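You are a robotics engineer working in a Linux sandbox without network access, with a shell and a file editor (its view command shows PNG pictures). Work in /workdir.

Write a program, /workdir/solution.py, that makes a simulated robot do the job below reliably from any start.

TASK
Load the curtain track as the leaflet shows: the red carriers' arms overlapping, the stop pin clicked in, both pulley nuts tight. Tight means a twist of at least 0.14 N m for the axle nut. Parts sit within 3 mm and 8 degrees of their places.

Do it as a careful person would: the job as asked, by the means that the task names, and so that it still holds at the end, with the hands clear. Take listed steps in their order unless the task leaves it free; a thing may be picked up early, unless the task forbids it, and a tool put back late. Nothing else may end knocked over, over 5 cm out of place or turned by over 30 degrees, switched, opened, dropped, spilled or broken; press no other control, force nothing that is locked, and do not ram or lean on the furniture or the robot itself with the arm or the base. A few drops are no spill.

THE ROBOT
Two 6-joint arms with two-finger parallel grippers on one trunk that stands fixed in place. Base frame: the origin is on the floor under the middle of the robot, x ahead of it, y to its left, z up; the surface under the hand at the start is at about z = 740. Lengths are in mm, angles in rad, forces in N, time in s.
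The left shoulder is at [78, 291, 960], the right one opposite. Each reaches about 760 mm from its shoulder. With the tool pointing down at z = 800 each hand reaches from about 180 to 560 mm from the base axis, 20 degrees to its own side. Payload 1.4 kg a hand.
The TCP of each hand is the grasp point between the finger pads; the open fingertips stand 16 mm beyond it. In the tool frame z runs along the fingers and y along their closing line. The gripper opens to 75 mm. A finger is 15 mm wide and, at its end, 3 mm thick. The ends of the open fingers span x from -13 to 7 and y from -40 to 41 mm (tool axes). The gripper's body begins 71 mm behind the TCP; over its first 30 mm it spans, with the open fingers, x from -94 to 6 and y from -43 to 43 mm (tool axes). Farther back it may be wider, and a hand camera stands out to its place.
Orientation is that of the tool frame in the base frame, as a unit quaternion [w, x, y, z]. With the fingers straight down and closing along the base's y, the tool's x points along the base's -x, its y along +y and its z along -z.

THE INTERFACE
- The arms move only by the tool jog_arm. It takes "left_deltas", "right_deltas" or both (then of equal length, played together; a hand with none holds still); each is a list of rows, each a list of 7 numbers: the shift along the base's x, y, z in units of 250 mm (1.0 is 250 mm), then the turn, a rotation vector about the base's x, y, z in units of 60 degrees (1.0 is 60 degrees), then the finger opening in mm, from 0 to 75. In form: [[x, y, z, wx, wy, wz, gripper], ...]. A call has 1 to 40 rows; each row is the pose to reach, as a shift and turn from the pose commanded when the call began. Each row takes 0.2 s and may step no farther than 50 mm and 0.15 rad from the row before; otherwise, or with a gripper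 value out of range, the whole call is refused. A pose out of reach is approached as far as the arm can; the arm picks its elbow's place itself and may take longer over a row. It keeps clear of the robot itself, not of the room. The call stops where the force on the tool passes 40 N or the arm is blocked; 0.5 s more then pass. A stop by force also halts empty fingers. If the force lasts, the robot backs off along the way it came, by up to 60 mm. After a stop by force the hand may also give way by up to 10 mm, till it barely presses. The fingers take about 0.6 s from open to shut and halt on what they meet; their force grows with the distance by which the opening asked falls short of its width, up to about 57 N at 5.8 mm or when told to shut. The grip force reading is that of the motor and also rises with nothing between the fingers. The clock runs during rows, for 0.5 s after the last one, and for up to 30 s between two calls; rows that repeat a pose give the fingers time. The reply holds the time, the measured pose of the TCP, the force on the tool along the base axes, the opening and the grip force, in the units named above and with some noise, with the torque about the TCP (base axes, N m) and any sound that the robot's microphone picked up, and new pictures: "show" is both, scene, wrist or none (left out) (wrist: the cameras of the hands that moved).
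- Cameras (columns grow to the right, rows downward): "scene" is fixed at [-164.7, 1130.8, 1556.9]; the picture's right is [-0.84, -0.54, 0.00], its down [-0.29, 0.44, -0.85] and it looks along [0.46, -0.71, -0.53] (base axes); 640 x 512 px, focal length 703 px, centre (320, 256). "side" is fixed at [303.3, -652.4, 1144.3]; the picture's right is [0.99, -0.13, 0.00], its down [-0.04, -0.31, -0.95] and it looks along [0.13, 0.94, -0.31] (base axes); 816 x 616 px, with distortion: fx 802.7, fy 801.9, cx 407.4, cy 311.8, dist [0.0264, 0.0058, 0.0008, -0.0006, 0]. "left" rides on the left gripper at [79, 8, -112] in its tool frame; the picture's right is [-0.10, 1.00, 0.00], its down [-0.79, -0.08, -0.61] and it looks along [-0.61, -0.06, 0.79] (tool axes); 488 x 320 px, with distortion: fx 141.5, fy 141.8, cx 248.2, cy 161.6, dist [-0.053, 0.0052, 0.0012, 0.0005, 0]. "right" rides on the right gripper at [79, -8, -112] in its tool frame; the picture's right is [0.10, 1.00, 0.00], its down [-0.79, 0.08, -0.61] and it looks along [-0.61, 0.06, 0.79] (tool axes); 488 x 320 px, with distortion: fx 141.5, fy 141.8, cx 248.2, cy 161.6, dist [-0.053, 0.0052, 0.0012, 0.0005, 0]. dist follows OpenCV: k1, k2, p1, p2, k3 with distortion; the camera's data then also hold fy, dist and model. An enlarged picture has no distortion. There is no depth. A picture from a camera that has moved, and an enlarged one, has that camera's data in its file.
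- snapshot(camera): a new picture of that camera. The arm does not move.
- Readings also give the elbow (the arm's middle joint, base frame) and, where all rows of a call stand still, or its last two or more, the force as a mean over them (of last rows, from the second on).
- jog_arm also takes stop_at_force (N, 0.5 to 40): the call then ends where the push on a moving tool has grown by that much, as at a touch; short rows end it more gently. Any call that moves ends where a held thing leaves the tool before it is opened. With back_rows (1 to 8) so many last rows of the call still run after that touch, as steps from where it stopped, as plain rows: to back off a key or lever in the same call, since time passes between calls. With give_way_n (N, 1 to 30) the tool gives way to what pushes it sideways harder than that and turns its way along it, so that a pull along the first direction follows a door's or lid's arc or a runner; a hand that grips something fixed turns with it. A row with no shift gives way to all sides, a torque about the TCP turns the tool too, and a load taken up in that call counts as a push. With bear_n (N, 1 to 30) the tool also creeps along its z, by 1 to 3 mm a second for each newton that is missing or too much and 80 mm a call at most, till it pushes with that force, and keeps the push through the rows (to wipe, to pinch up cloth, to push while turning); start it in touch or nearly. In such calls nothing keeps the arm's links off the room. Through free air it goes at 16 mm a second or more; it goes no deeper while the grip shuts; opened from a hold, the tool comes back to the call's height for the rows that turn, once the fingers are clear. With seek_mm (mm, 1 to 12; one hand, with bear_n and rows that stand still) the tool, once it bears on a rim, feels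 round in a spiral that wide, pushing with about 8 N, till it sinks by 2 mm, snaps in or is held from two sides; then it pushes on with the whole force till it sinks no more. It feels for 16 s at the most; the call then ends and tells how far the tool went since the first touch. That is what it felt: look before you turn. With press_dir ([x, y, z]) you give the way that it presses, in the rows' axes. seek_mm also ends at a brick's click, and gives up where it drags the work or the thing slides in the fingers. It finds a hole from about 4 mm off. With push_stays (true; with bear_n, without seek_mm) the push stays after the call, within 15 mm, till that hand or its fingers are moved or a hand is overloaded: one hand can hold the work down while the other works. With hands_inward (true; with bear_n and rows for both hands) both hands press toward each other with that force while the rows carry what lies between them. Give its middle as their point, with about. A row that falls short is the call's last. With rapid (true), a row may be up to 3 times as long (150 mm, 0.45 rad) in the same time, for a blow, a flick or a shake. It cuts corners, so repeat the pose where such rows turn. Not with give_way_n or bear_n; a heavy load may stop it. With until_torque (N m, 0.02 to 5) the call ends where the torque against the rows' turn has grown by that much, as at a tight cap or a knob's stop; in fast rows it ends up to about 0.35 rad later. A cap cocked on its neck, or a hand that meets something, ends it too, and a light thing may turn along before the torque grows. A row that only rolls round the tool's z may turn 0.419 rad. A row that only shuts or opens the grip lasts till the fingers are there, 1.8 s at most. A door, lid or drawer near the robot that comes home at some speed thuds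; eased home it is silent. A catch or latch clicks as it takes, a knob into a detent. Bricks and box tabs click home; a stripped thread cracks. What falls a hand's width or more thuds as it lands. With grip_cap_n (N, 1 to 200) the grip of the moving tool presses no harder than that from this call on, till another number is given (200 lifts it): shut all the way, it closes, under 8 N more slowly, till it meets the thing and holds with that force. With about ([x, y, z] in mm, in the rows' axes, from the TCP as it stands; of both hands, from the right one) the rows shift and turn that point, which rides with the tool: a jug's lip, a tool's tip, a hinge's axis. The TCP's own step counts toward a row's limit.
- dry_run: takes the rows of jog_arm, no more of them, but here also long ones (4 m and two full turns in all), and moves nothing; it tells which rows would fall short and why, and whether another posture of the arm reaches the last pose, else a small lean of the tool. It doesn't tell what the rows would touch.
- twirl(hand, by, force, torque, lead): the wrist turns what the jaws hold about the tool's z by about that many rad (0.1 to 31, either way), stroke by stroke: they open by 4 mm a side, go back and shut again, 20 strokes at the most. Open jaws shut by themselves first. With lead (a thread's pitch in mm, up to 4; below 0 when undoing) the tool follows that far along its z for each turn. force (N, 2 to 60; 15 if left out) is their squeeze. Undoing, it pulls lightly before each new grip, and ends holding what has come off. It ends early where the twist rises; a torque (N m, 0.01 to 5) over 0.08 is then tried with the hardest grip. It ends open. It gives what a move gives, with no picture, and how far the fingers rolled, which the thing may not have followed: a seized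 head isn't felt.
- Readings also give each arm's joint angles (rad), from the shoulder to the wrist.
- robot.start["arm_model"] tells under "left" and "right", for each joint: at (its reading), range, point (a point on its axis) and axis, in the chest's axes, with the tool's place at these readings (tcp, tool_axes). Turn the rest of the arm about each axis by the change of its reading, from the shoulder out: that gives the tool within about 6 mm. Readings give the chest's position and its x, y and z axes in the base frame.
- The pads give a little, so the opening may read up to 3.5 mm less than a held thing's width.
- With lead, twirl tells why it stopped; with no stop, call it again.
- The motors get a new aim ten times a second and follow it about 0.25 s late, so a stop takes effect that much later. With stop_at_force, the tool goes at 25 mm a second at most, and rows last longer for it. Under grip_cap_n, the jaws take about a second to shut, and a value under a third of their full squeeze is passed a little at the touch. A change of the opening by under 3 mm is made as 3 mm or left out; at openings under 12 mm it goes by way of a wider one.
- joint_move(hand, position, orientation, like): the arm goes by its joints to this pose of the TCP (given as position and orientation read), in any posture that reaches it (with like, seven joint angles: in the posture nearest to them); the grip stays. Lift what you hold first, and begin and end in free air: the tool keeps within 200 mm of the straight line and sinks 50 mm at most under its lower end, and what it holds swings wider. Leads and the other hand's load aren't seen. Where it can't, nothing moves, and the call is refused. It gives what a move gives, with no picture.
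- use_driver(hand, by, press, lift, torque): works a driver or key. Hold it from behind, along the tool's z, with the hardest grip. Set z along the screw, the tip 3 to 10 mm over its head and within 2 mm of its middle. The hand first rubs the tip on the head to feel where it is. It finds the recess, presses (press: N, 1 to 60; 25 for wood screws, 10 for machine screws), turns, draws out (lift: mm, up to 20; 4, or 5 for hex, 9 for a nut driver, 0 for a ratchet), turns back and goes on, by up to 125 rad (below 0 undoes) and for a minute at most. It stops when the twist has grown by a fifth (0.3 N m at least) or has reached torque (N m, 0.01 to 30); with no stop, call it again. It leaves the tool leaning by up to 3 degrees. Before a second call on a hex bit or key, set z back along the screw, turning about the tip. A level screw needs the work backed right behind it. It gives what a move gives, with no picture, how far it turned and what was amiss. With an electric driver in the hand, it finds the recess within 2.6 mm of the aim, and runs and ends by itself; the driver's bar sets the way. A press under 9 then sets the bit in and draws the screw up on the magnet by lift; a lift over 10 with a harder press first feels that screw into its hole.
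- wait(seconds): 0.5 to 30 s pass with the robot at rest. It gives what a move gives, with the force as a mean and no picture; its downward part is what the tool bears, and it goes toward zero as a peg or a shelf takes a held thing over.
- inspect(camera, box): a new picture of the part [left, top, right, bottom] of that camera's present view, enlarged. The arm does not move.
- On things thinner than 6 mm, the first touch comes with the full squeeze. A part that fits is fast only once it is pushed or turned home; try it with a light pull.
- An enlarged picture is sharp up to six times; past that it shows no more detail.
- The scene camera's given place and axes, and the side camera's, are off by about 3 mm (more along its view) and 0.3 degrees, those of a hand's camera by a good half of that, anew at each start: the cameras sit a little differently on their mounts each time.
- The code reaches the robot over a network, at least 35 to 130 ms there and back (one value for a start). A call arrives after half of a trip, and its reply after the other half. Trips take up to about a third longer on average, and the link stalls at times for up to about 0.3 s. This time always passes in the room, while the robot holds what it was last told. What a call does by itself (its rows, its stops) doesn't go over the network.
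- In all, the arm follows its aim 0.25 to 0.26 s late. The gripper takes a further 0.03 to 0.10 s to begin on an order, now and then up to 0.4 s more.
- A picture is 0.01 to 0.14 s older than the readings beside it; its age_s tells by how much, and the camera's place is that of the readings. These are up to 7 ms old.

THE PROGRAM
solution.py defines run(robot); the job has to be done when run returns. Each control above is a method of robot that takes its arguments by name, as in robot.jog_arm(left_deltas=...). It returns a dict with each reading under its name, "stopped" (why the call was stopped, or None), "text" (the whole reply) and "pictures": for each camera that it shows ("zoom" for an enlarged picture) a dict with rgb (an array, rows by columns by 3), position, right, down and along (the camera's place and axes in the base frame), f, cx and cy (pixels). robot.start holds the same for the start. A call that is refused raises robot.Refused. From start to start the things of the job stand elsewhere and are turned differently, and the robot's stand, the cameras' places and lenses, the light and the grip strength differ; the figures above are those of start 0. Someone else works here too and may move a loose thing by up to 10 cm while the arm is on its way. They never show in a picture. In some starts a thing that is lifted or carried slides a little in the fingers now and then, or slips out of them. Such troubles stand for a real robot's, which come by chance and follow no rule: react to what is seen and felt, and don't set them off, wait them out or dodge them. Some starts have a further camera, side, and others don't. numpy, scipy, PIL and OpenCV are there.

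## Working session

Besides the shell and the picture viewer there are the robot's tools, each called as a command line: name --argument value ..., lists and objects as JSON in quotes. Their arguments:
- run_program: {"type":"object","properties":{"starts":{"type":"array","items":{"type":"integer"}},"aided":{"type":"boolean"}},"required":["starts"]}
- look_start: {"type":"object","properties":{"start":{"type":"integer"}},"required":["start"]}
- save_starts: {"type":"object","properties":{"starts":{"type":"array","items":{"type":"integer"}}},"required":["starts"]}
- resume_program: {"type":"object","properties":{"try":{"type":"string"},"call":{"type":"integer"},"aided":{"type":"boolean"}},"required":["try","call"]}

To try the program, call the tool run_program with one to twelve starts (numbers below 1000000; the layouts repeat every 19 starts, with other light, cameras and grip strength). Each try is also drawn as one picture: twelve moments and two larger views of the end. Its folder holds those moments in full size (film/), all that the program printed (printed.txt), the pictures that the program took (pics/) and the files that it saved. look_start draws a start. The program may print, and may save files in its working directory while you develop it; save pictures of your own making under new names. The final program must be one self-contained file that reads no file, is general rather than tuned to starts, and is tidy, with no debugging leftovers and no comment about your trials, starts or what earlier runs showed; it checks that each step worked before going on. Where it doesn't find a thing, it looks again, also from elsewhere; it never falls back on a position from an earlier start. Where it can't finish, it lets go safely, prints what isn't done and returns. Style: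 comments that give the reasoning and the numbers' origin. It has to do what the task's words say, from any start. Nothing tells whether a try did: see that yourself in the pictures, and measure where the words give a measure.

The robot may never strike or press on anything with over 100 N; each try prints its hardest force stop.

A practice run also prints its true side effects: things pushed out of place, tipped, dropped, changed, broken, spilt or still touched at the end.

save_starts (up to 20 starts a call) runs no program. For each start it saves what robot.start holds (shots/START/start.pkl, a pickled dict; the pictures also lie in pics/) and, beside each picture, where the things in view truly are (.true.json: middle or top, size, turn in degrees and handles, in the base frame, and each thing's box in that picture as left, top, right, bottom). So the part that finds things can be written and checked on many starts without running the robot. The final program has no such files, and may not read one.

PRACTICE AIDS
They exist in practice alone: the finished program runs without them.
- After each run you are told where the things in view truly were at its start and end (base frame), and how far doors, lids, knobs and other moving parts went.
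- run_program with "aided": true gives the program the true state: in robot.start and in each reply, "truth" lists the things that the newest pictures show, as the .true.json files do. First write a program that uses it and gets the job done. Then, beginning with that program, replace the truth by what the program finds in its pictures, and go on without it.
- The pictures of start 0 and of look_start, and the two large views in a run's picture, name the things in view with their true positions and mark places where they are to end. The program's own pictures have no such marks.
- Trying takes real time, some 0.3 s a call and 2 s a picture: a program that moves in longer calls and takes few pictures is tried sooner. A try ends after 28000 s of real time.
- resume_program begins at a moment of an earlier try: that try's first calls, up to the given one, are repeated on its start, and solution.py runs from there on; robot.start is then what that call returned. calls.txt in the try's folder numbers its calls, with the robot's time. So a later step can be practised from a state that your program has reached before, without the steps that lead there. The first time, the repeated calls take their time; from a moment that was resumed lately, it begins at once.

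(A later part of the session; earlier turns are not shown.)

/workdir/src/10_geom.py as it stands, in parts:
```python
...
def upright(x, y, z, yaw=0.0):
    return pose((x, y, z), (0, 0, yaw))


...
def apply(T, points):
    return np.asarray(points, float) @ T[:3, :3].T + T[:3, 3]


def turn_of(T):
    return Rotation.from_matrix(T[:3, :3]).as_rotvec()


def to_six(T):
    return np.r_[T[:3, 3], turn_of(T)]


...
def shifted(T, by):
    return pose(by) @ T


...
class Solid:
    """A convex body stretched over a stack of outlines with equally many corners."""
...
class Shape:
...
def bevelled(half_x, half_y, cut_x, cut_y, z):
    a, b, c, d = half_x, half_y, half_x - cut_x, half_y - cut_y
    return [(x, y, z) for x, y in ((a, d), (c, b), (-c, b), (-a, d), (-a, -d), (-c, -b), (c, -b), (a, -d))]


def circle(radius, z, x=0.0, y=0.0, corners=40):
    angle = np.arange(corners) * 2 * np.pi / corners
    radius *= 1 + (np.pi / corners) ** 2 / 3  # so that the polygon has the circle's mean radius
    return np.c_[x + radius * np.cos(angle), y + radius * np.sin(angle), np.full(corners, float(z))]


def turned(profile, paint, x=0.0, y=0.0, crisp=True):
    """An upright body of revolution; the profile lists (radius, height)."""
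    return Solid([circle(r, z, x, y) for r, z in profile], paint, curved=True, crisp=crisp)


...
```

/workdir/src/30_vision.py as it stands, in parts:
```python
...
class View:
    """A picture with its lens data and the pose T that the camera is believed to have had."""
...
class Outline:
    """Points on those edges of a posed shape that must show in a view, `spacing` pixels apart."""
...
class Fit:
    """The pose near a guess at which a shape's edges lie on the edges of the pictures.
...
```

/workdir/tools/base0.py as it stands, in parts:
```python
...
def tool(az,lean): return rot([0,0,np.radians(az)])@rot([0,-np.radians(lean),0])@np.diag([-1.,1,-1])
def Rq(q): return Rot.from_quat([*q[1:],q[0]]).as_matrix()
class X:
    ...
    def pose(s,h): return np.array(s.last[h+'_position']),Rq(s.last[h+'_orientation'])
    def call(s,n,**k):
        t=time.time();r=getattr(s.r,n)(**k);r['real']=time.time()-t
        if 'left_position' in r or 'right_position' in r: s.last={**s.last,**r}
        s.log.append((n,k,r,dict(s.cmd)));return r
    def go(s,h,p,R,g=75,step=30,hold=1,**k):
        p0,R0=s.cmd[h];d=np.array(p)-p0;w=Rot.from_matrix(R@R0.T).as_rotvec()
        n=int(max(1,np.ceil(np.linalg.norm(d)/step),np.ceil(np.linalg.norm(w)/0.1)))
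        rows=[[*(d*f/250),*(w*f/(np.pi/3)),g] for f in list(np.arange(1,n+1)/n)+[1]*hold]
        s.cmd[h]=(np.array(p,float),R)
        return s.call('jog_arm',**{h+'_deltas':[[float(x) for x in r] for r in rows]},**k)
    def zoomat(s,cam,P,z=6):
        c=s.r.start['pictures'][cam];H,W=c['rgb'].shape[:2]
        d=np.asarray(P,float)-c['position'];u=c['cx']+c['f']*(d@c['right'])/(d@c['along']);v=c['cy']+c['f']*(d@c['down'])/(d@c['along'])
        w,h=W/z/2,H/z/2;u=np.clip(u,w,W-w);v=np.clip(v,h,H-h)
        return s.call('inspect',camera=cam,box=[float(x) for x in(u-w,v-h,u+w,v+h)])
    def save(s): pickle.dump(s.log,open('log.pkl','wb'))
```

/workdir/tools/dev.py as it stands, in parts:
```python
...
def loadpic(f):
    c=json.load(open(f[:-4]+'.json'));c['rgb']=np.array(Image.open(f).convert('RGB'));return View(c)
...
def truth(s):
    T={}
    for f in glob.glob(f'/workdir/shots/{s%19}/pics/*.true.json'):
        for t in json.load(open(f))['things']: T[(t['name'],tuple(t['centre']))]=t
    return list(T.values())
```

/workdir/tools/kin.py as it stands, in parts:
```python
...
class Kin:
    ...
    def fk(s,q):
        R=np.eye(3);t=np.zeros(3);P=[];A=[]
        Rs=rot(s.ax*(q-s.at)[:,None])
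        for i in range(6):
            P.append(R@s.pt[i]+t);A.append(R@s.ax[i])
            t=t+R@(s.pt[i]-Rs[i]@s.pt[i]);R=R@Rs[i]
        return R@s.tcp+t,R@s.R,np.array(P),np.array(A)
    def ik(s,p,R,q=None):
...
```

View /workdir/pics/m.png

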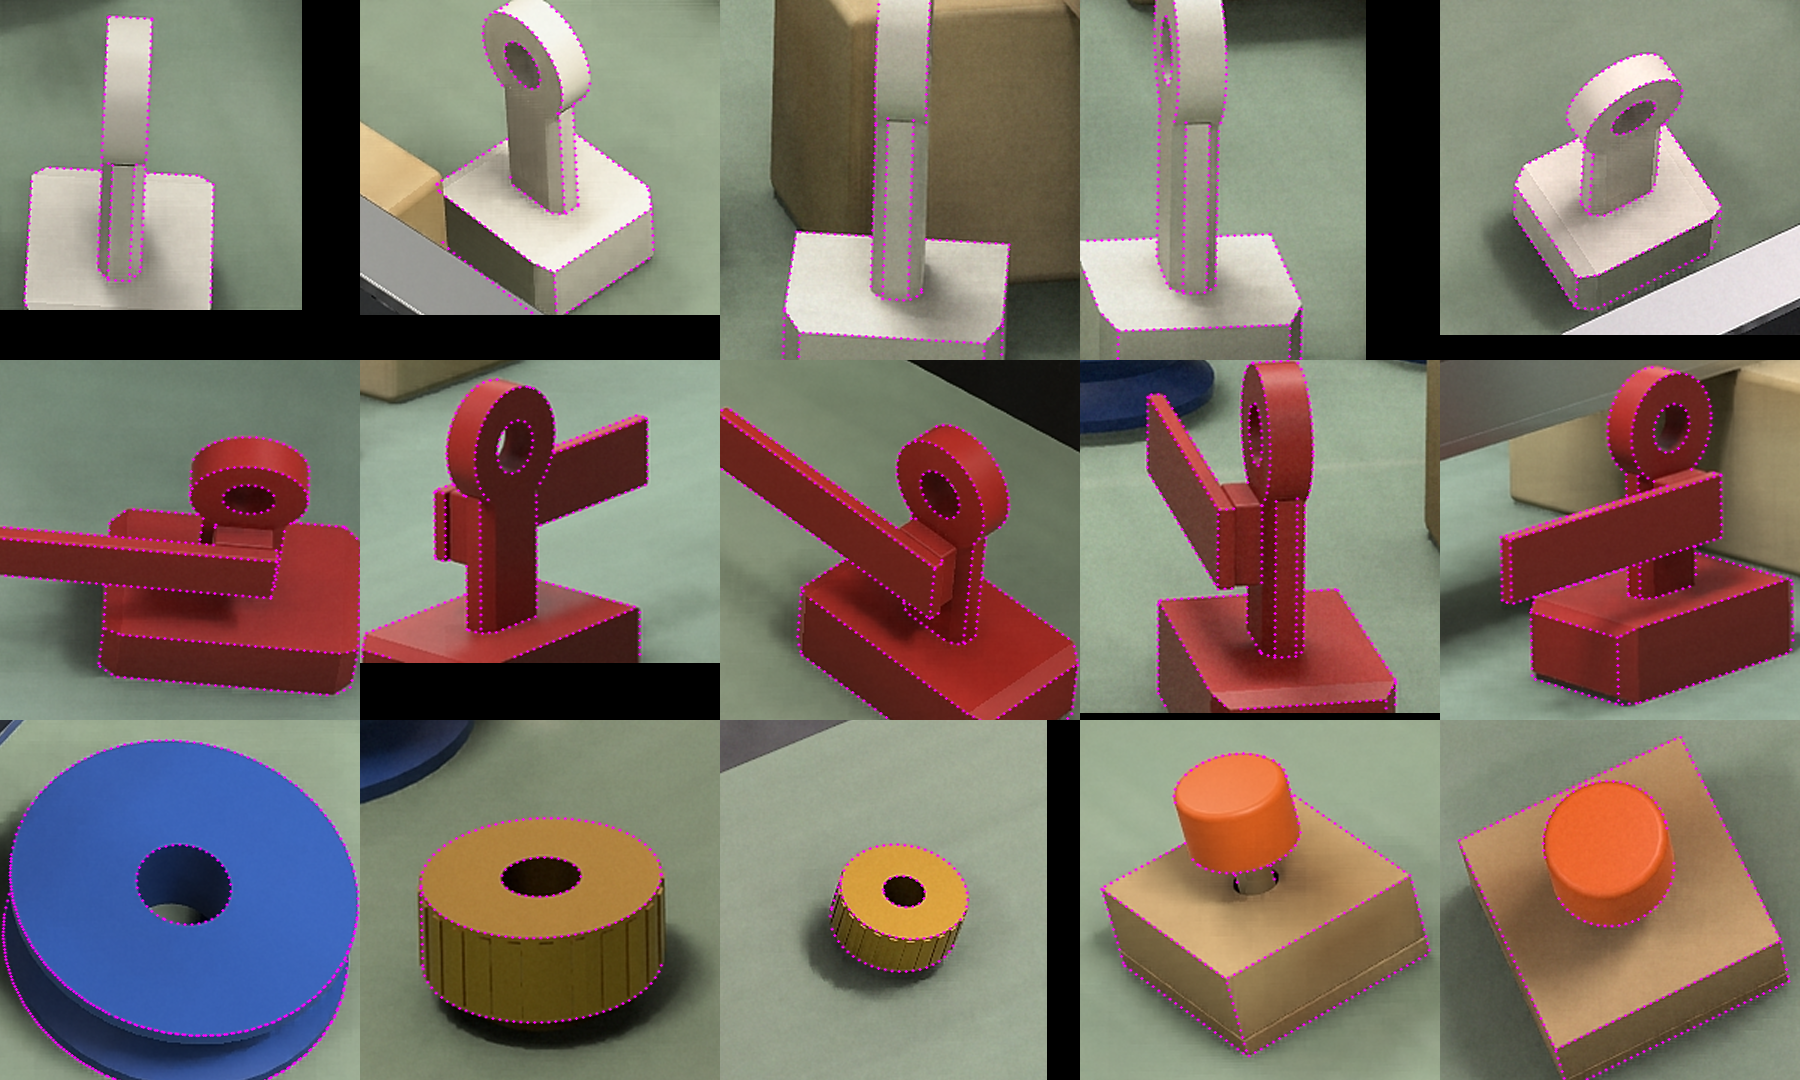

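```bash
cd /workdir; cat > /tmp/t.py <<'E'
import sys;sys.path.insert(0,'/workdir/tools')
from shapes import *
v=loadpic('runs/002_start5/pics/010_zoom.png')
src=np.array([(1442,1201),(1698,1332),(1484,1247),(1454,1315),(1634,1324),(1602,1393),(1751,1405),(1735,1441),(1397,1222),(1383,1257)],float)-[1280,1024]
dst=np.array([(330,52),(40,52),(269.6,33),(269.6,-33),(99.6,33),(99.6,-33),(-34.4,16.8),(-34.4,-16.8),(364,16.8),(364,-16.8)])
k=4.5
px=lambda d:np.c_[(375-d[:,0])*k,(85-d[:,1])*k]
H,_=cv2.findHomography(src,px(dst))
print((cv2.perspectiveTransform(src[None],H)[0]-px(dst)).T/k)
im=cv2.warpPerspective(v.rgb,H,(1900,620),flags=cv2.INTER_CUBIC).clip(0,255).astype(np.uint8)
for row,gap in enumerate((0,.5)):
    y=360
    for L in [30]*4+[44]*2+[30]*4:
        y-=gap
        for yy in (y-L/2-10,y-L/2+10):
            cv2.line(im,(int((375-yy)*k),int((85+(8,-8)[row])*k)),(int((375-yy)*k),int((85+(25,-25)[row])*k)),((0,0,255),(255,0,255))[row],1)
        y-=L
Image.fromarray(im).save('pics/m.png')
E
python3 /tmp/t.py
```

```text
[[ 0.37 -0.03 -0.03  0.11  0.03 -0.53 -0.15  0.45 -0.76  0.53]
 [-0.44  0.49  0.13  0.36  0.27  0.06 -0.15 -0.55 -0.32  0.14]]
```

View /workdir/pics/m.png

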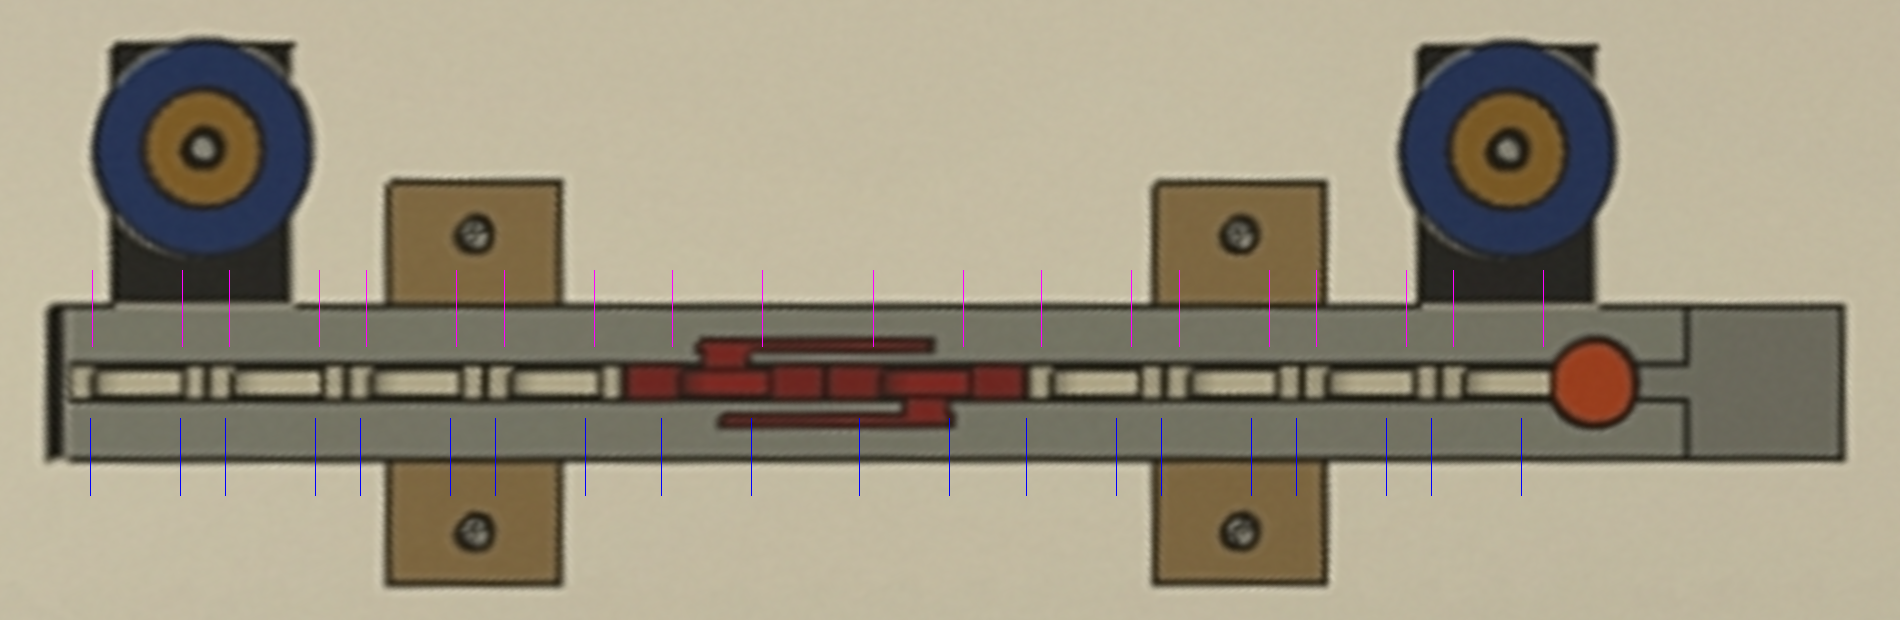

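```bash
cd /workdir; cat > src/20_shapes.py <<'E'


# ---------------------------------------------------------------------------------------------
# The kit and the hand. Sizes are measured from enlarged pictures. Each thing's origin is under its
# middle; the track's is on the table under its mouth, with y running to the closed end and x
# towards the pulley axles.
# ---------------------------------------------------------------------------------------------

TABLE_Z = 740.0
METAL, BLACK, WOOD, WHITE, RED, BLUE, BRASS, ORANGE, HAND = range(1, 10)

FLOOR_Z, LIP_Z = 40.0, 58.0     # the channel's floor and the top of its lips
CHANNEL_LENGTH, LEDGE_LENGTH = 360.0, 34.4
PIN_HOLE_Y = 20.8
AXLE_X, AXLE_YS = 52.0, (330.0, 40.0)
SHOULDER_Z, STUD_TOP_Z = 55.5, 67.1
EYE_Z, EYE_RADIUS = 44.0, 10.0  # the eye of a glider or carrier, by whose rim it is held
PULLEY_RADIUS, NUT_RADIUS, DISC_HEIGHT = 24.0, 13.0, 14.0
PIN_SHANK, PIN_LENGTH, PIN_HEAD_RADIUS = 25.0, 38.0, 10.0
PIN_IN_BLOCK_Z = 4.0            # height of the pin's tip while it stands in its wooden block


def track_shape():
    half, end = 16.8, CHANNEL_LENGTH
    solids = [box((-half, half), (-LEDGE_LENGTH, end + 4), (37, FLOOR_Z), METAL),
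              box((-half, half), (end, end + 4), (FLOOR_Z, LIP_Z), BLACK)]
    for side in (-1, 1):
        solids += [box((side * 14, side * half), (0, end), (FLOOR_Z, 55), METAL),
                   box((side * 4.2, side * half), (0, end), (55, LIP_Z), METAL)]
    for y in AXLE_YS:
        solids += [box((half, 74.8), (y - 19.9, y + 19.9), (37, FLOOR_Z), BLACK),
                   turned([(6, FLOOR_Z), (6, SHOULDER_Z - 1), (5, SHOULDER_Z)], METAL, AXLE_X, y),
                   turned([(3.9, SHOULDER_Z), (3.9, STUD_TOP_Z - 0.8), (3.1, STUD_TOP_Z)], METAL, AXLE_X, y)]
    for y in (99.6, 269.7):
        solids.append(box((-44.1, 44.1), (y - 18.4, y + 18.4), (0, 37), WOOD))
    return Shape(solids, [(circle(4, FLOOR_Z, 0, PIN_HOLE_Y), (0, 0, 1))])


def runner_shape(length, paint, with_arm):
    """A glider or a carrier: a foot with tapered ends, a stem and an eye. The arm points to -y."""
    def section(half, height, y):
        return [(-half, y, 0), (half, y, 0), (half, y, height), (-half, y, height)]

    def eye(radius, x):
        return circle(radius, x, 0, EYE_Z, corners=28)[:, [2, 0, 1]]

    end = length / 2
    solids = [Solid([section(11, 12, -end), section(13, 13.5, 3 - end),
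                     section(13, 13.5, end - 3), section(11, 12, end)], paint),
              Solid([bevelled(3, 7, 1.5, 2, z) for z in (13.5, 38)], paint),
              Solid([eye(EYE_RADIUS, x) for x in (-3, 3)], paint, curved=True)]
    if with_arm:
        solids += [box((7.1, 9.4), (-45.9, 5.9), (23.6, 35.4), paint),
                   box((2, 7.1), (-5, 5), (23.6, 35.4), paint, crisp=False)]
    return Shape(solids, [(eye(4.45, 3 * side), (side, 0, 0)) for side in (-1, 1)])


TRACK = track_shape()
GLIDER_LENGTH, CARRIER_LENGTH = 30.0, 44.0
GLIDER = runner_shape(GLIDER_LENGTH, WHITE, with_arm=False)
CARRIER = runner_shape(CARRIER_LENGTH, RED, with_arm=True)
PULLEY = Shape([turned([(PULLEY_RADIUS, 0), (PULLEY_RADIUS, 2), (15, 7)], BLUE),
                turned([(15, 7), (PULLEY_RADIUS, 12), (PULLEY_RADIUS, DISC_HEIGHT)], BLUE),
                turned([(18.5, 2), (18.5, 12)], BLUE, crisp=False)], [(circle(6.5, DISC_HEIGHT), (0, 0, 1))])
NUT = Shape([turned([(8, 0), (8, 4)], BRASS, crisp=False),
             turned([(NUT_RADIUS, 4), (NUT_RADIUS, DISC_HEIGHT)], BRASS)], [(circle(4.3, DISC_HEIGHT), (0, 0, 1))])
PIN = Shape([turned([(2, 0), (3.1, 2), (3.1, PIN_SHANK)], METAL),
             turned([(PIN_HEAD_RADIUS, PIN_SHANK), (PIN_HEAD_RADIUS, PIN_LENGTH - 0.8),
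                     (PIN_HEAD_RADIUS - 0.8, PIN_LENGTH)], ORANGE)])
PIN_BLOCK = Shape([box((-20, 20), (-20, 20), (0, 18.5), WOOD)])
E
cat tools/base0.py - > solution.py <<'E'
def run(robot):
    x=X(robot);rng=np.random.default_rng(1)
    try:
        x.go('right',(300,-400,980),tool(0,0))
        for h,park in(('left',(280,450,980)),('right',(300,-400,980))):
            sh=np.array([60,300 if h=='left' else -300])
            for i in range(30):
                while 1:
                    p=np.array([rng.uniform(420,620),rng.uniform(0,480) if h=='left' else rng.uniform(-140,80),rng.uniform(850,900)])
                    lean=rng.uniform(30,48);az=rng.uniform(-30,30)+(h=='right')*25
                    R=tool(az,lean);w=p+R@[-44,0,-240]
                    if np.hypot(np.linalg.norm(w[:2]-sh)-20,w[2]-960)<495: break
                x.go(h,p,R,g=40,show='wrist',hold=2)
                x.call('inspect',camera=h,box=[122,20,366,180])
                if i>26: x.zoomat('scene',p+R@[-20,0,-30],4);x.zoomat('side',p+R@[-20,0,-30],4)
            x.go(h,(480,sh[1]*1.7,860),tool(0,0))
            for g in (75,50,25,0):
                x.go(h,(480,sh[1]*1.7,860),tool(0,0),g=g,hold=3)
                x.call('inspect',camera=h,box=[166,115,330,223])
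            x.go(h,park,tool(0,0))
    finally: x.save()
E
```

```text
(no output)
```

run_program --starts '[6,13,3]'

```text
start 6: the program ran to its end; ended at 184 s after 153 calls; force stops 0; side effects: none; picture: runs/005_start6/film.png
truly, at the start (base frame, mm): curtain glider middle [530.0, 226.0, 767.0], turned -87.0 degrees; curtain glider middle [422.0, 53.0, 767.0], turned -105.0 degrees; curtain glider middle [415.0, -14.0, 767.0], turned -81.0 degrees; curtain glider middle [421.0, -115.0, 767.0], turned -68.0 degrees; master carrier middle [476.0, 401.0, 767.0], turned -71.0 degrees; master carrier middle [402.0, 238.0, 767.0], turned 72.0 degrees; curtain glider middle [430.0, 130.0, 767.0], turned -113.0 degrees; curtain glider middle [489.0, 168.0, 767.0], turned -104.0 degrees; curtain glider middle [518.0, 81.0, 767.0], turned -88.0 degrees; curtain glider middle [522.0, -30.0, 767.0], turned -102.0 degrees; cord pulley middle [556.0, 454.0, 747.0], turned -54.0 degrees; cord pulley middle [436.0, 518.0, 747.0], turned -67.0 degrees; stop pin middle [602.0, -130.0, 763.0], turned -90.0 degrees; axle nut middle [384.0, 368.0, 747.0], turned 174.0 degrees; axle nut middle [387.0, 454.0, 747.0], turned 151.0 degrees
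truly, at the end (base frame, mm): curtain glider middle [530.0, 226.0, 767.0], turned -87.0 degrees; curtain glider middle [422.0, 53.0, 767.0], turned -105.0 degrees; curtain glider middle [415.0, -14.0, 767.0], turned -81.0 degrees; curtain glider middle [421.0, -115.0, 767.0], turned -68.0 degrees; master carrier middle [476.0, 401.0, 767.0], turned -71.0 degrees; master carrier middle [402.0, 238.0, 767.0], turned 72.0 degrees; curtain glider middle [430.0, 130.0, 767.0], turned -113.0 degrees; curtain glider middle [489.0, 168.0, 767.0], turned -104.0 degrees; curtain glider middle [518.0, 81.0, 767.0], turned -88.0 degrees; curtain glider middle [522.0, -30.0, 767.0], turned -102.0 degrees; cord pulley middle [556.0, 454.0, 747.0], turned -54.0 degrees; cord pulley middle [436.0, 518.0, 747.0], turned -67.0 degrees; stop pin middle [602.0, -130.0, 763.0], turned -90.0 degrees; axle nut middle [384.0, 368.0, 747.0], turned 174.0 degrees; axle nut middle [387.0, 454.0, 747.0], turned 151.0 degrees

start 13: the program ran to its end; ended at 173 s after 153 calls; force stops 0; side effects: none; picture: runs/005_start13/film.png
truly, at the start (base frame, mm): curtain glider middle [384.0, 162.0, 767.0], turned -110.0 degrees; curtain glider middle [416.0, 55.0, 767.0], turned -105.0 degrees; curtain glider middle [401.0, 1.0, 767.0], turned -85.0 degrees; curtain glider middle [533.0, -60.0, 767.0], turned -61.0 degrees; master carrier middle [373.0, 317.0, 767.0], turned -105.0 degrees; master carrier middle [523.0, 245.0, 767.0], turned 102.0 degrees; curtain glider middle [429.0, 276.0, 767.0], turned -69.0 degrees; curtain glider middle [467.0, 150.0, 767.0], turned -81.0 degrees; curtain glider middle [482.0, 21.0, 767.0], turned -55.0 degrees; curtain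 glider middle [519.0, -112.0, 767.0], turned -81.0 degrees; cord pulley middle [522.0, 412.0, 747.0], turned -122.0 degrees; cord pulley middle [593.0, 538.0, 747.0], turned -114.0 degrees; stop pin middle [602.0, -130.0, 763.0], turned -90.0 degrees; axle nut middle [413.0, 396.0, 747.0], turned 152.0 degrees; axle nut middle [387.0, 516.0, 747.0], turned -171.0 degrees
truly, at the end (base frame, mm): curtain glider middle [384.0, 162.0, 767.0], turned -110.0 degrees; curtain glider middle [416.0, 55.0, 767.0], turned -105.0 degrees; curtain glider middle [401.0, 1.0, 767.0], turned -85.0 degrees; curtain glider middle [533.0, -60.0, 767.0], turned -61.0 degrees; master carrier middle [373.0, 317.0, 767.0], turned -105.0 degrees; master carrier middle [523.0, 245.0, 767.0], turned 102.0 degrees; curtain glider middle [429.0, 276.0, 767.0], turned -69.0 degrees; curtain glider middle [467.0, 150.0, 767.0], turned -81.0 degrees; curtain glider middle [482.0, 21.0, 767.0], turned -55.0 degrees; curtain glider middle [519.0, -112.0, 767.0], turned -81.0 degrees; cord pulley middle [522.0, 412.0, 747.0], turned -122.0 degrees; cord pulley middle [593.0, 538.0, 747.0], turned -114.0 degrees; stop pin middle [602.0, -130.0, 763.0], turned -90.0 degrees; axle nut middle [413.0, 396.0, 747.0], turned 152.0 degrees; axle nut middle [387.0, 516.0, 747.0], turned -171.0 degrees

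start 3: the program ran to its end; ended at 179 s after 153 calls; force stops 0; side effects: none; picture: runs/005_start3/film.png
truly, at the start (base frame, mm): curtain glider middle [475.0, 214.0, 767.0], turned -82.0 degrees; curtain glider middle [531.0, 34.0, 767.0], turned -77.0 degrees; curtain glider middle [412.0, 0.0, 767.0], turned -106.0 degrees; curtain glider middle [514.0, -125.0, 767.0], turned -118.0 degrees; master carrier middle [415.0, 245.0, 767.0], turned -115.0 degrees; master carrier middle [536.0, 208.0, 767.0], turned 98.0 degrees; curtain glider middle [495.0, 124.0, 767.0], turned -88.0 degrees; curtain glider middle [408.0, 171.0, 767.0], turned -58.0 degrees; curtain glider middle [525.0, -22.0, 767.0], turned -119.0 degrees; curtain glider middle [433.0, 58.0, 767.0], turned -128.0 degrees; cord pulley middle [572.0, 436.0, 747.0], turned -96.0 degrees; cord pulley middle [463.0, 514.0, 747.0], turned -84.0 degrees; stop pin middle [602.0, -130.0, 763.0], turned -90.0 degrees; axle nut middle [376.0, 344.0, 747.0], turned -156.0 degrees; axle nut middle [405.0, 405.0, 747.0], turned -153.0 degrees
truly, at the end (base frame, mm): curtain glider middle [475.0, 214.0, 767.0], turned -82.0 degrees; curtain glider middle [531.0, 34.0, 767.0], turned -77.0 degrees; curtain glider middle [412.0, 0.0, 767.0], turned -106.0 degrees; curtain glider middle [514.0, -125.0, 767.0], turned -118.0 degrees; master carrier middle [415.0, 245.0, 767.0], turned -115.0 degrees; master carrier middle [536.0, 208.0, 767.0], turned 98.0 degrees; curtain glider middle [495.0, 124.0, 767.0], turned -88.0 degrees; curtain glider middle [408.0, 171.0, 767.0], turned -58.0 degrees; curtain glider middle [525.0, -22.0, 767.0], turned -119.0 degrees; curtain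 glider middle [433.0, 58.0, 767.0], turned -128.0 degrees; cord pulley middle [572.0, 436.0, 747.0], turned -96.0 degrees; cord pulley middle [463.0, 514.0, 747.0], turned -84.0 degrees; stop pin middle [602.0, -130.0, 763.0], turned -90.0 degrees; axle nut middle [376.0, 344.0, 747.0], turned -156.0 degrees; axle nut middle [405.0, 405.0, 747.0], turned -153.0 degrees
```

```bash
cd /workdir; cat >> src/30_vision.py <<'E'


def grid(*axes):
    return np.stack(np.meshgrid(*axes, indexing="ij"), -1).reshape(-1, len(axes))


def steps(reach, step):
    count = int(np.ceil(reach / step))
    return np.arange(-count, count + 1) * step


def search(view, shape, poses, reach, blur, others=(), keep=3):
    """Slides each pose's outline across the picture by up to `reach` pixels; gives the best poses."""
    soft = cv2.GaussianBlur(view.rgb, (0, 0), blur)
    gain = np.hypot(blur, 0.8) / 8
    by_x, by_y = cv2.Sobel(soft, -1, 1, 0) * gain, cv2.Sobel(soft, -1, 0, 1) * gain
    # One map of edge strength for each of 12 directions; capped, so that faint edges count too.
    whole = np.sqrt((by_x ** 2 + by_y ** 2).sum(2))
    maps = []
    for angle in np.arange(12) * np.pi / 12:
        across = np.linalg.norm(by_x * np.cos(angle) + by_y * np.sin(angle), axis=2)
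        maps.append((across / (whole + 1e-3)) ** 4 * whole / (whole + 8))
    maps = np.pad(np.array(maps, np.float32), ((0, 0), (1, 1), (1, 1)), constant_values=0.2)
    slides = grid(steps(reach, blur), steps(reach, blur))
    results = []
    for T in poses:
        outline = Outline(view, shape, T, others, spacing=3 * blur)
        if len(outline) < 8:
            continue
        which = np.round(np.arctan2(outline.across[:, 1], outline.across[:, 0]) * 12 / np.pi).astype(int) % 12
        at = np.clip(np.round(outline.pixels + slides[:, None]).astype(int) + 1, 0, view.size + 1)
        score = maps[which, at[..., 1], at[..., 0]].mean(1)
        depth = np.median(apply(inv(view.T) @ T, outline.points)[:, 2])
        for _ in range(2):
            best = score.argmax()
            results.append((score[best], shifted(T, view.T[:3, :2] @ (slides[best] / view.focal) * depth)))
            score[np.linalg.norm(slides - slides[best], axis=1) < 4 * blur] = 0
    return [T for _, T in sorted(results, key=lambda r: -r[0])[:keep]]
E
cat > /tmp/cal1.py <<'E'
import sys;sys.path.insert(0,'/workdir/tools')
from dev import *
from base0 import Rq
import time
TT=upright(577,45.5,740)
def world(s):
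    B=[]
    for t in truth(s):
        T=upright(*t['centre'][:2],t['foot_top_z'][0],(t['yaw']+90)*DEG)
        if 'carrier' in t['name']: T=T@pose((0,12,0))
        sh={'curtain glider':GLIDER,'master carrier':CARRIER,'cord pulley':PULLEY,'axle nut':NUT,'stop pin':PIN}.get(t['name'])
        if sh: B.append((sh,T))
    return B
if __name__=='__main__':
  s=int(sys.argv[1]);out=[]
  L=pickle.load(open(f'runs/005_start{s}/log.pkl','rb'));B=world(s);C={}
  for i,(n,k,r,cmd) in enumerate(L):
    if n=='jog_arm' and k.get('show')=='wrist':
        h='left' if 'left_deltas' in k else 'right'
        v=View(r['pictures'][h]);z=View(L[i+1][2]['pictures']['zoom']);v.T=z.T
        Tr=pose(r[h+'_position']);Tr[:3,:3]=Rq(r[h+'_orientation'])
        cands=[v.T@pose((0,0,d),(0,b*DEG,a*DEG))@inv(v.T)@TT for a in(-6,-4,-2,0,2,4,6) for b in (-3,0,3) for d in(-8,0,8)]
        fs=[Fit([v],TRACK,TT,[20,20,20,.1,.1,.1],B,scales=(2,1.5,1,.7),start=T,spacing=3) for T in search(v,TRACK,cands,30,1.5,keep=4)]
        f=max(fs,key=lambda f:f.support)
        f=Fit([v,z],TRACK,TT,[20,20,20,.1,.1,.1],B,scales=(1.5,1,.7,.6),start=f.T,spacing=3)
        E=inv(Tr)@TT@inv(f.T)@Tr
        out.append(dict(h=h,i=i,Tr=Tr,E=E,cam=z.T,f=f.T,info=f.information,sup=f.support,q=r[h+'_joint angles'],F=r[h+'_contact_force'],M=r[h+'_wrist_torque'],cmd=cmd[h]))
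  pickle.dump((out,L[0][2]['arm_model']),open(f'/tmp/cal{s}.pkl','wb'))
  if s==6:
    for o in out[::2]: print(o['h'],o['i'],o['Tr'][:3,3].round(),o['Tr'][:3,:3]@o['E'][:3,3],turn_of(o['E'])/DEG,round(o['sup'],2))
E
export OMP_NUM_THREADS=1; time (python3 /tmp/cal1.py 6 & python3 /tmp/cal1.py 13; python3 /tmp/cal1.py 3; wait)
```

```text
left 2 [520. 459. 862.] [-1.    1.4  -3.16] [-0.87  0.79  2.02] 0.73
left 6 [566. 260. 868.] [-0.67  3.56 -2.39] [-1.12  0.58  2.55] 0.68
left 10 [568. 130. 878.] [-2.29  1.25 -1.49] [-0.96 -0.93  3.28] 0.72
left 14 [520.  58. 880.] [ 0.3   4.75 -2.45] [-1.6  -0.39  3.08] 0.73
left 18 [519. 247. 880.] [-2.28  2.63 -1.7 ] [-1.46 -0.23  2.76] 0.66
left 22 [439. 410. 893.] [-0.32 -0.26 -2.56] [-0.67  0.79  2.42] 0.79
left 26 [473. 101. 877.] [-1.92  1.95 -0.94] [-0.95 -1.09  3.29] 0.77
left 30 [425. 320. 894.] [-2.77  0.75 -0.53] [-1.06  0.01  3.01] 0.74
left 34 [436. 395. 858.] [-0.3  -0.28 -1.72] [-0.75  1.08  2.41] 0.73
left 38 [506.  49. 874.] [ 0.41  4.81 -3.02] [-1.5  -0.67  3.14] 0.73
left 42 [488. 259. 854.] [-0.02  1.43 -1.5 ] [-0.99  1.15  2.6 ] 0.75
left 46 [445. 181. 869.] [-0.22  1.44 -0.51] [-1.53  0.47  2.98] 0.78
left 50 [494.  53. 864.] [ 1.77  4.49 -2.68] [-1.75  0.14  2.97] 0.73
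left 54 [571. 283. 901.] [-1.56 -0.2  -2.11] [-1.25  0.25  2.74] 0.74
left 60 [578. 144. 893.] [ 0.77  2.37 -3.59] [-1.94  0.21  2.71] 0.7
right 78 [ 565. -101.  874.] [-2.95 -2.85 -4.79] [0.78 1.42 3.15] 0.64
right 82 [484. -50. 892.] [-2.56 -1.1  -5.19] [0.43 1.8  3.  ] 0.48
right 86 [ 519. -135.  868.] [-3.81  0.13 -4.16] [0.87 1.23 2.55] 0.68
right 90 [481.  76. 854.] [-0.72 -4.   -7.33] [1.24 1.61 2.57] 0.71
right 94 [509. -57. 867.] [-2.65  0.77 -4.84] [1.34 0.77 2.38] 0.67
right 98 [567.  -8. 870.] [-0.82 -2.12 -6.5 ] [1.19 0.82 2.29] 0.68
right 102 [ 542. -133.  866.] [-3.19 -0.61 -4.23] [0.8  1.2  2.87] 0.65
right 106 [566. -78. 861.] [-1.63  0.9  -4.81] [1.09 0.64 2.4 ] 0.67
right 110 [581.   6. 898.] [-0.01 -1.91 -6.38] [1.24 0.37 2.11] 0.69
right 114 [468. -78. 851.] [-3.71 -1.21 -4.18] [0.82 1.56 2.79] 0.65
right 118 [ 501. -133.  849.] [-4.09 -0.38 -3.36] [1.04 1.2  2.78] 0.68
right 122 [ 431. -117.  894.] [-3.29 -0.95 -3.32] [0.86 1.03 2.42] 0.7
right 126 [436.  64. 884.] [ 0.23 -2.92 -4.54] [1.59 0.3  2.26] 0.74
right 130 [584.  31. 900.] [-1.57 -2.79 -7.69] [1.07 1.31 2.79] 0.65
right 136 [475. -21. 882.] [-1.05 -2.71 -4.48] [1.23 1.04 2.5 ] 0.72
real	3m20.938s
user	4m54.815s
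sys	0m3.791s
```

```bash
cd /workdir; cat > /tmp/cal2.py <<'E'
import sys;sys.path.insert(0,'/workdir/tools')
from dev import *
from kin import Kin
def grav(P,A,p,R):
    ms=[(1,1.4,(P[1]+P[2])/2),(2,1.0,(P[2]+P[3])/2),(3,.45,(P[3]+P[4])/2),(4,.4,P[5]),(5,.7,P[5]+R[:,2]*55)]
    return np.array([sum(m*9.81e-3*np.cross(c-P[j],[0,0,-1])@A[j] for l,m,c in ms if l>=j) for j in range(6)])
for s in (6,13,3):
  out,am=pickle.load(open(f'/tmp/cal{s}.pkl','rb'))
  for h in('left','right'):
    K=Kin(am[h]);D=[]
    for o in out:
        if o['h']!=h: continue
        q,_=K.ik(o['Tr'][:3,3],o['Tr'][:3,:3],np.array(o['q'])[K.use]);p,R,P,A=K.fk(q);qc,_=K.ik(*o['cmd'],q)
        J=np.r_[np.cross(A,p-P).T,A.T];Jt=np.r_[R.T@J[:3],R.T@J[3:]]
        tau=J.T@np.r_[np.array(o['F'])/1000,o['M']]
        if o['sup']>.55: D.append((q,qc-q,tau,grav(P,A,p,R),Jt,to_six(o['E'])))
    print(s,h,len(D))
    W=np.array([1,1,1,250,250,250])
    for name,feat in [('off',lambda d:[np.ones(6)]),('grav',lambda d:[np.ones(6),d[3]/3]),('grav+q',lambda d:[np.ones(6),d[3]/3,d[0]-D[0][0]]),('grav+lag',lambda d:[np.ones(6),d[3]/3,d[1]*50]),('grav+sgn',lambda d:[np.ones(6),d[3]/3,np.tanh(d[1]*500)]),('grav+tau',lambda d:[np.ones(6),d[3]/3,d[2]*[1,1,1,5,5,5]])]:
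        X=np.concatenate([np.concatenate([d[4]*f*.03 for f in feat(d)]+[np.diag([1.5,1.5,1.5,.003,.003,.003])],1)*W[:,None] for d in D]);y=np.concatenate([d[5]*W for d in D])
        c=np.linalg.solve(X.T@X+np.eye(X.shape[1])*.5,X.T@y);r=(y-X@c).reshape(-1,6)
        print('   ',name,r.std(0), (c[:-6]*30).round(0) if name in('grav+lag',) else '')
        if name=='grav' and s==6 and h=='left':
            for d,rr in list(zip(D,r))[:14]: print('        ',(np.linalg.solve(d[4],rr/W)*1000).round(),(d[1]*1000).round(),d[2],d[3][3:])
E
python3 /tmp/cal2.py
```

```text
6 left 30
    off [0.99 1.62 1.02 1.04 0.81 0.56] 
    grav [1.01 1.62 0.98 1.02 0.84 0.54] 
         [-3. -0.  0. -2. -2.  3.] [  5.  16.  -5. -10.  -5.   9.] [ 0.16  0.29  0.61  0.35 -0.04  0.03] [ 1.15  0.25 -0.  ]
         [-3.  2. -1. -3.  1.  3.] [  6. -12.  -1.  -4.  -5.  -7.] [-0.05  0.13 -0.04 -0.07  0.04 -0.  ] [ 0.86  0.31 -0.  ]
         [-6. -1. -1.  3. -5. -4.] [  4.  16. -16.  -5.   5.   6.] [-0.29  0.41  0.63  0.34  0.11 -0.04] [ 1.25  0.06 -0.  ]
         [-5.  5. -7.  4.  2. -5.] [  5.  15. -11.   6.  14.  10.] [-0.03 -0.15  0.16  0.2   0.02 -0.05] [ 1.02 -0.08 -0.  ]
         [  3.  -4.   9. -11.  -1.  -4.] [ -8.  16. -13.   9.   6.   8.] [ 0.06 -0.03  0.04  0.07 -0.03 -0.04] [ 0.95 -0.37 -0.  ]
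         [ 7. -6. 10. -5.  2.  7.] [ -4. -10. -23.  16.  -5.  -8.] [-0.11  0.14 -0.   -0.07  0.03  0.04] [ 0.83 -0.22 -0.  ]
         [-4.  2. -2.  1. -0. -3.] [  3.   5.  -5. -15.   6.  -7.] [-0.65 -0.15  0.19  0.21  0.26 -0.08] [ 1.02 -0.28 -0.  ]
         [  2. -13.  22. -16.  -3.   6.] [ -5.  19. -26.  21.  -7.  -5.] [ 0.18  0.53  0.97  0.58 -0.07  0.02] [ 1.06 -0.06 -0.  ]
         [ 0. -5.  7. -2. -1.  3.] [  7.  -6. -20.  16.  12.   9.] [ 0.1   0.58  0.56  0.23 -0.05  0.01] [ 0.89 -0.17 -0.  ]
         [ 2. -0.  1. -3. -0.  2.] [ -3.  17. -19.  -3.  -6.  -7.] [-0.12 -0.03  0.21  0.17  0.04  0.05] [ 1.12  0.22 -0.  ]
         [ 3.  3. -3.  2. -3.  2.] [ -1. -10.  10.  -1.   5.   8.] [ 0.02  0.15 -0.08 -0.08  0.04 -0.04] [ 1.22  0.16 -0.  ]
         [ -3.  -6.  16. -18.   1.  -6.] [ 4. 18. -6. -4. 10.  4.] [-0.32  0.32  0.45  0.27  0.07 -0.04] [ 0.69 -0.42 -0.  ]
         [ 3. -1.  4. -5. -1. -1.] [-6. -8. -2. -4.  5. -6.] [-0.27 -0.13 -0.39 -0.25  0.12  0.04] [ 0.7  -0.43 -0.  ]
         [ 6. -1. -1.  3.  5.  5.] [ -7. -12.  -2.  -0. -11. -10.] [ 0.22 -0.13 -0.37 -0.22 -0.09  0.07] [ 1.06 -0.12 -0.  ]
    grav+q [0.85 1.17 0.79 0.79 0.79 0.82] 
    grav+lag [0.76 0.98 0.84 0.8  0.79 0.66] [  7.  -2.  10.   5.  24. -41.   0.   2.  -5.   7.  -9.   0. -14.  -1.  -1.  -1.  -3.  -4.]
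    grav+sgn [0.7  0.73 0.75 0.77 0.79 0.71] 
    grav+tau [1.   1.4  0.93 1.01 0.77 0.6 ] 
6 right 28
    off [0.68 1.64 0.68 0.73 1.18 0.57] 
    grav [0.72 1.65 0.57 0.67 1.16 0.53] 
    grav+q [0.79 1.05 0.53 0.53 1.16 0.57] 
    grav+lag [0.65 1.03 0.5  0.48 1.03 0.38] [  1.   2.   8.  10.  17.  47.   0.   4.  -8.  12.  29.   0. -14.  -1.  -1.  -4.  -3.  -4.]
    grav+sgn [0.61 0.92 0.46 0.47 1.   0.4 ] 
    grav+tau [0.62 1.57 0.54 0.64 1.08 0.51] 
13 left 30
    off [6.32 2.74 2.42 1.8  9.36 1.82] 
    grav [6.34 2.74 2.38 1.77 9.34 1.76] 
    grav+q [5.94 1.89 2.06 1.75 8.87 1.91] 
    grav+lag [5.96 2.23 2.15 1.73 9.32 1.92] [ -8.  -9.  29.  34.  -2. -92.   0.   2. -16.  32.   6.   0. -18.   5.  10.  12.  -4.   2.]
    grav+sgn [6.06 2.26 2.24 1.7  9.36 1.87] 
    grav+tau [5.98 2.71 2.7  1.84 9.03 1.83] 
13 right 28
    off [1.11 2.31 0.93 0.81 1.17 0.75] 
    grav [1.15 2.3  0.88 0.75 1.11 0.63] 
    grav+q [1.24 1.35 0.84 0.71 1.14 0.67] 
    grav+lag [1.05 1.57 0.75 0.72 1.02 0.44] [-23.  17.  13.  33. -35.  -1.   0.   3. -14.  23.  21.   0. -14.  -1.  -0.  -3.  -7.  -4.]
    grav+sgn [1.07 1.47 0.78 0.71 1.05 0.46] 
    grav+tau [1.05 2.28 0.84 0.77 1.07 0.65] 
3 left 30
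    off [6.   1.53 1.92 1.97 8.35 1.09] 
    grav [6.19 1.58 1.82 1.83 8.1  0.97] 
    grav+q [5.94 1.74 1.77 1.84 8.05 0.84] 
    grav+lag [6.19 1.12 1.68 1.75 8.1  1.05] [-23. -48.  74. -14. -55. -86.   0.   8. -33.  70.  35.  -0.  -9.   1.   2.   4.   1.  -2.]
    grav+sgn [6.22 1.07 1.68 1.76 8.1  1.05] 
    grav+tau [6.16 1.59 1.84 1.83 8.08 1.  ] 
3 right 22
    off [2.34 3.6  1.1  0.76 1.16 0.74] 
    grav [2.05 3.62 1.01 0.85 1.25 0.76] 
    grav+q [1.55 1.41 0.64 0.79 1.16 1.2 ] 
    grav+lag [1.78 2.46 0.79 0.72 1.24 0.83] [-19.  75. -87.  93.  -2. -77.   0.  -3.   8.  35.  30.  -0. -20.  -1.  -0.  -0.  -2.  -5.]
    grav+sgn [1.66 2.29 0.77 0.7  1.21 0.89] 
    grav+tau [1.59 3.43 1.1  0.79 1.12 0.64] 
```

```bash
cd /workdir; python3 - <<'E'
s=open('/tmp/cal2.py').read()
s=s[:s.index("    for name,feat")]+'''
    for name,feat in [('off',lambda d:[np.ones(6)]),('sgn',lambda d:[np.ones(6),np.tanh(d[1]*500)*[1,0,0,0,0,1]]),('grav+sgn',lambda d:[np.ones(6),d[3]/3,np.tanh(d[1]*500)*[1,0,0,0,0,1]+np.tanh(d[3]*20)*[0,0,0,0,1,0]]),('grav+sgnall',lambda d:[np.ones(6),d[3]/3,np.tanh(d[1]*500)]),('grav+sgn+q',lambda d:[np.ones(6),d[3]/3,np.tanh(d[1]*500),d[0]-D[0][0]])]:
        def Wd(d):
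            p,R,_,_=K.fk(d[0]);return np.r_[np.c_[R.T*3,R.T@np.cross(np.eye(3),p-[577,200,740]).T*.002],np.c_[np.zeros((3,3)),R.T*.002]]
        X=np.concatenate([np.concatenate([d[4]*f*.03 for f in feat(d)]+[Wd(d),np.diag([1.5,1.5,1.5,.003,.003,.003])],1)*W[:,None] for d in D]);y=np.concatenate([d[5]*W for d in D])
        w=np.ones(len(y))
        for it in range(10):
            c=np.linalg.solve((X.T*w)@X+np.eye(X.shape[1])*.3,(X.T*w)@y);r=(y-X@c).reshape(-1,6);n=np.linalg.norm(r,axis=1);w=np.repeat(1/(1+(n/3)**4),6)
        print('   ',name,(n>5).sum(),r[n<5].std(0), ((c[:6]*30).round(0),(c[6:12]*10).round(0),(c[12:18]*30).round(1),c[-12:-9]*3,c[-6:-3]*1.5) if name in('grav+sgn',) else '')
'''
open('/tmp/cal2.py','w').write(s)
E
python3 /tmp/cal2.py | sed 's/array//g; s/  */ /g'
```

```text
6 left 30
 off 0 [0.84 1.35 0.53 0.95 0.79 0.44] 
 sgn 0 [0.49 0.7 0.4 0.75 0.8 0.5 ] 
 grav+sgn 0 [0.48 0.68 0.39 0.71 0.82 0.46] (([ 4., 9., 8., -0., 23., -42.]), ([ 0., 0., -0., 1., 5., 0.]), ([-3.3, 0. , 0. , 0. , 0.6, -1.2]), ([ 2.5 , -3.02, 5.58]), ([-0.57, 1.34, 0.64]))
 grav+sgnall 0 [0.4 0.69 0.37 0.62 0.8 0.47] 
 grav+sgn+q 0 [0.37 0.66 0.36 0.55 0.63 0.53] 
6 right 28
 off 0 [0.72 1.31 0.5 0.76 1.03 0.54] 
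 sgn 0 [0.56 0.74 0.41 0.55 1.03 0.42] 
 grav+sgn 0 [0.57 0.68 0.38 0.44 1.05 0.35] (([ 3., 1., 21., 3., 15., 54.]), ([ 0., 1., -2., 5., 6., 0.]), ([-2.8, 0. , 0. , 0. , 2.4, -1. ]), ([ 3.71, -0.93, 1.87]), ([ 0.39, 0.49, -0.79]))
 grav+sgnall 0 [0.52 0.76 0.36 0.41 0.95 0.36] 
 grav+sgn+q 0 [0.5 0.7 0.37 0.39 0.94 0.38] 
13 left 30
 off 3 [0.81 1.22 0.6 0.85 0.69 0.45] 
 sgn 3 [0.75 0.8 0.52 0.67 0.7 0.5 ] 
 grav+sgn 3 [0.75 0.79 0.49 0.62 0.71 0.47] (([ 5., 8., 8., 42., 25., -80.]), ([ 0., 0., -1., 3., 3., 0.]), ([-2.8, 0. , 0. , 0. , 1.2, -0.6]), ([11.37, -4.44, 3.18]), ([-0.78, -1.31, 1.25]))
 grav+sgnall 3 [0.68 0.8 0.48 0.64 0.72 0.46] 
 grav+sgn+q 3 [0.64 0.73 0.39 0.51 0.61 0.62] 
13 right 28
 off 0 [0.7 1.39 0.64 0.83 0.9 0.63] 
 sgn 0 [0.57 0.83 0.62 0.65 0.89 0.44] 
 grav+sgn 0 [0.55 0.74 0.58 0.5 0.91 0.39] (([-15., -1., 28., 27., -41., 14.]), ([ 0., 1., -2., 7., 9., 0.]), ([-2.7, 0. , 0. , 0. , 2.1, -1. ]), ([ 9.67, -2.81, 0.51]), ([-1.07, 1.42, 0.56]))
 grav+sgnall 0 [0.45 0.7 0.55 0.49 0.87 0.4 ] 
 grav+sgn+q 0 [0.44 0.59 0.52 0.48 0.81 0.45] 
3 left 30
 off 2 [0.86 1.29 0.63 1.15 0.89 0.45] 
 sgn 2 [0.62 0.62 0.47 0.92 0.9 0.57] 
 grav+sgn 2 [0.63 0.61 0.44 0.85 0.93 0.5 ] (([-13., 7., 12., -7., -36., -75.]), ([ 0., 0., -2., 5., 7., 0.]), ([-3.2, 0. , 0. , 0. , 0.8, -1.2]), ([ 0.6 , -0.81, 6.4 ]), ([ 1.21, 0.66, -1.37]))
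 grav+sgnall 2 [0.58 0.62 0.46 0.84 0.93 0.5 ] 
 grav+sgn+q 2 [0.55 0.61 0.42 0.78 0.76 0.57] 
3 right 22
 off 5 [1.09 1.79 0.86 0.68 0.57 0.5 ] 
 sgn 1 [1.36 1.05 0.8 0.48 1. 0.57] 
 grav+sgn 1 [1.27 0.98 0.82 0.41 0.97 0.52] (([-11., 7., -21., 100., -1., -68.]), ([0., 1., 1., 2., 3., 0.]), ([-4. , 0. , 0. , 0. , 1.4, -1.7]), ([16.58, 5.09, -6.01]), ([-3.3 , 0.01, 1.2 ]))
 grav+sgnall 1 [1.02 0.97 0.77 0.43 0.92 0.57] 
 grav+sgn+q 1 [0.92 0.61 0.57 0.48 0.97 0.83] 
```

```bash
cd /workdir; cat tools/base0.py - > solution.py <<'E'
def run(robot):
    x=X(robot)
    try:
        x.go('right',(300,-450,980),tool(0,0))
        p=np.array([450,150,900.])
        for az,lean,g in ((0,0,0),(0,0,40),(80,0,40),(-100,0,40),(-100,0,0),(-50,0,60)):
            R=tool(az,lean)
            if az==-100 and g==40: x.go('left',p,tool(0,0),g=g,hold=3)
            x.go('left',p,R,g=g,hold=3)
            x.zoomat('side',p+R@[-30,0,-35],4.5)
        x.zoomat('side',p+R@[0,0,-110],2)
    finally: x.save()
E
```

```text
(no output)
```

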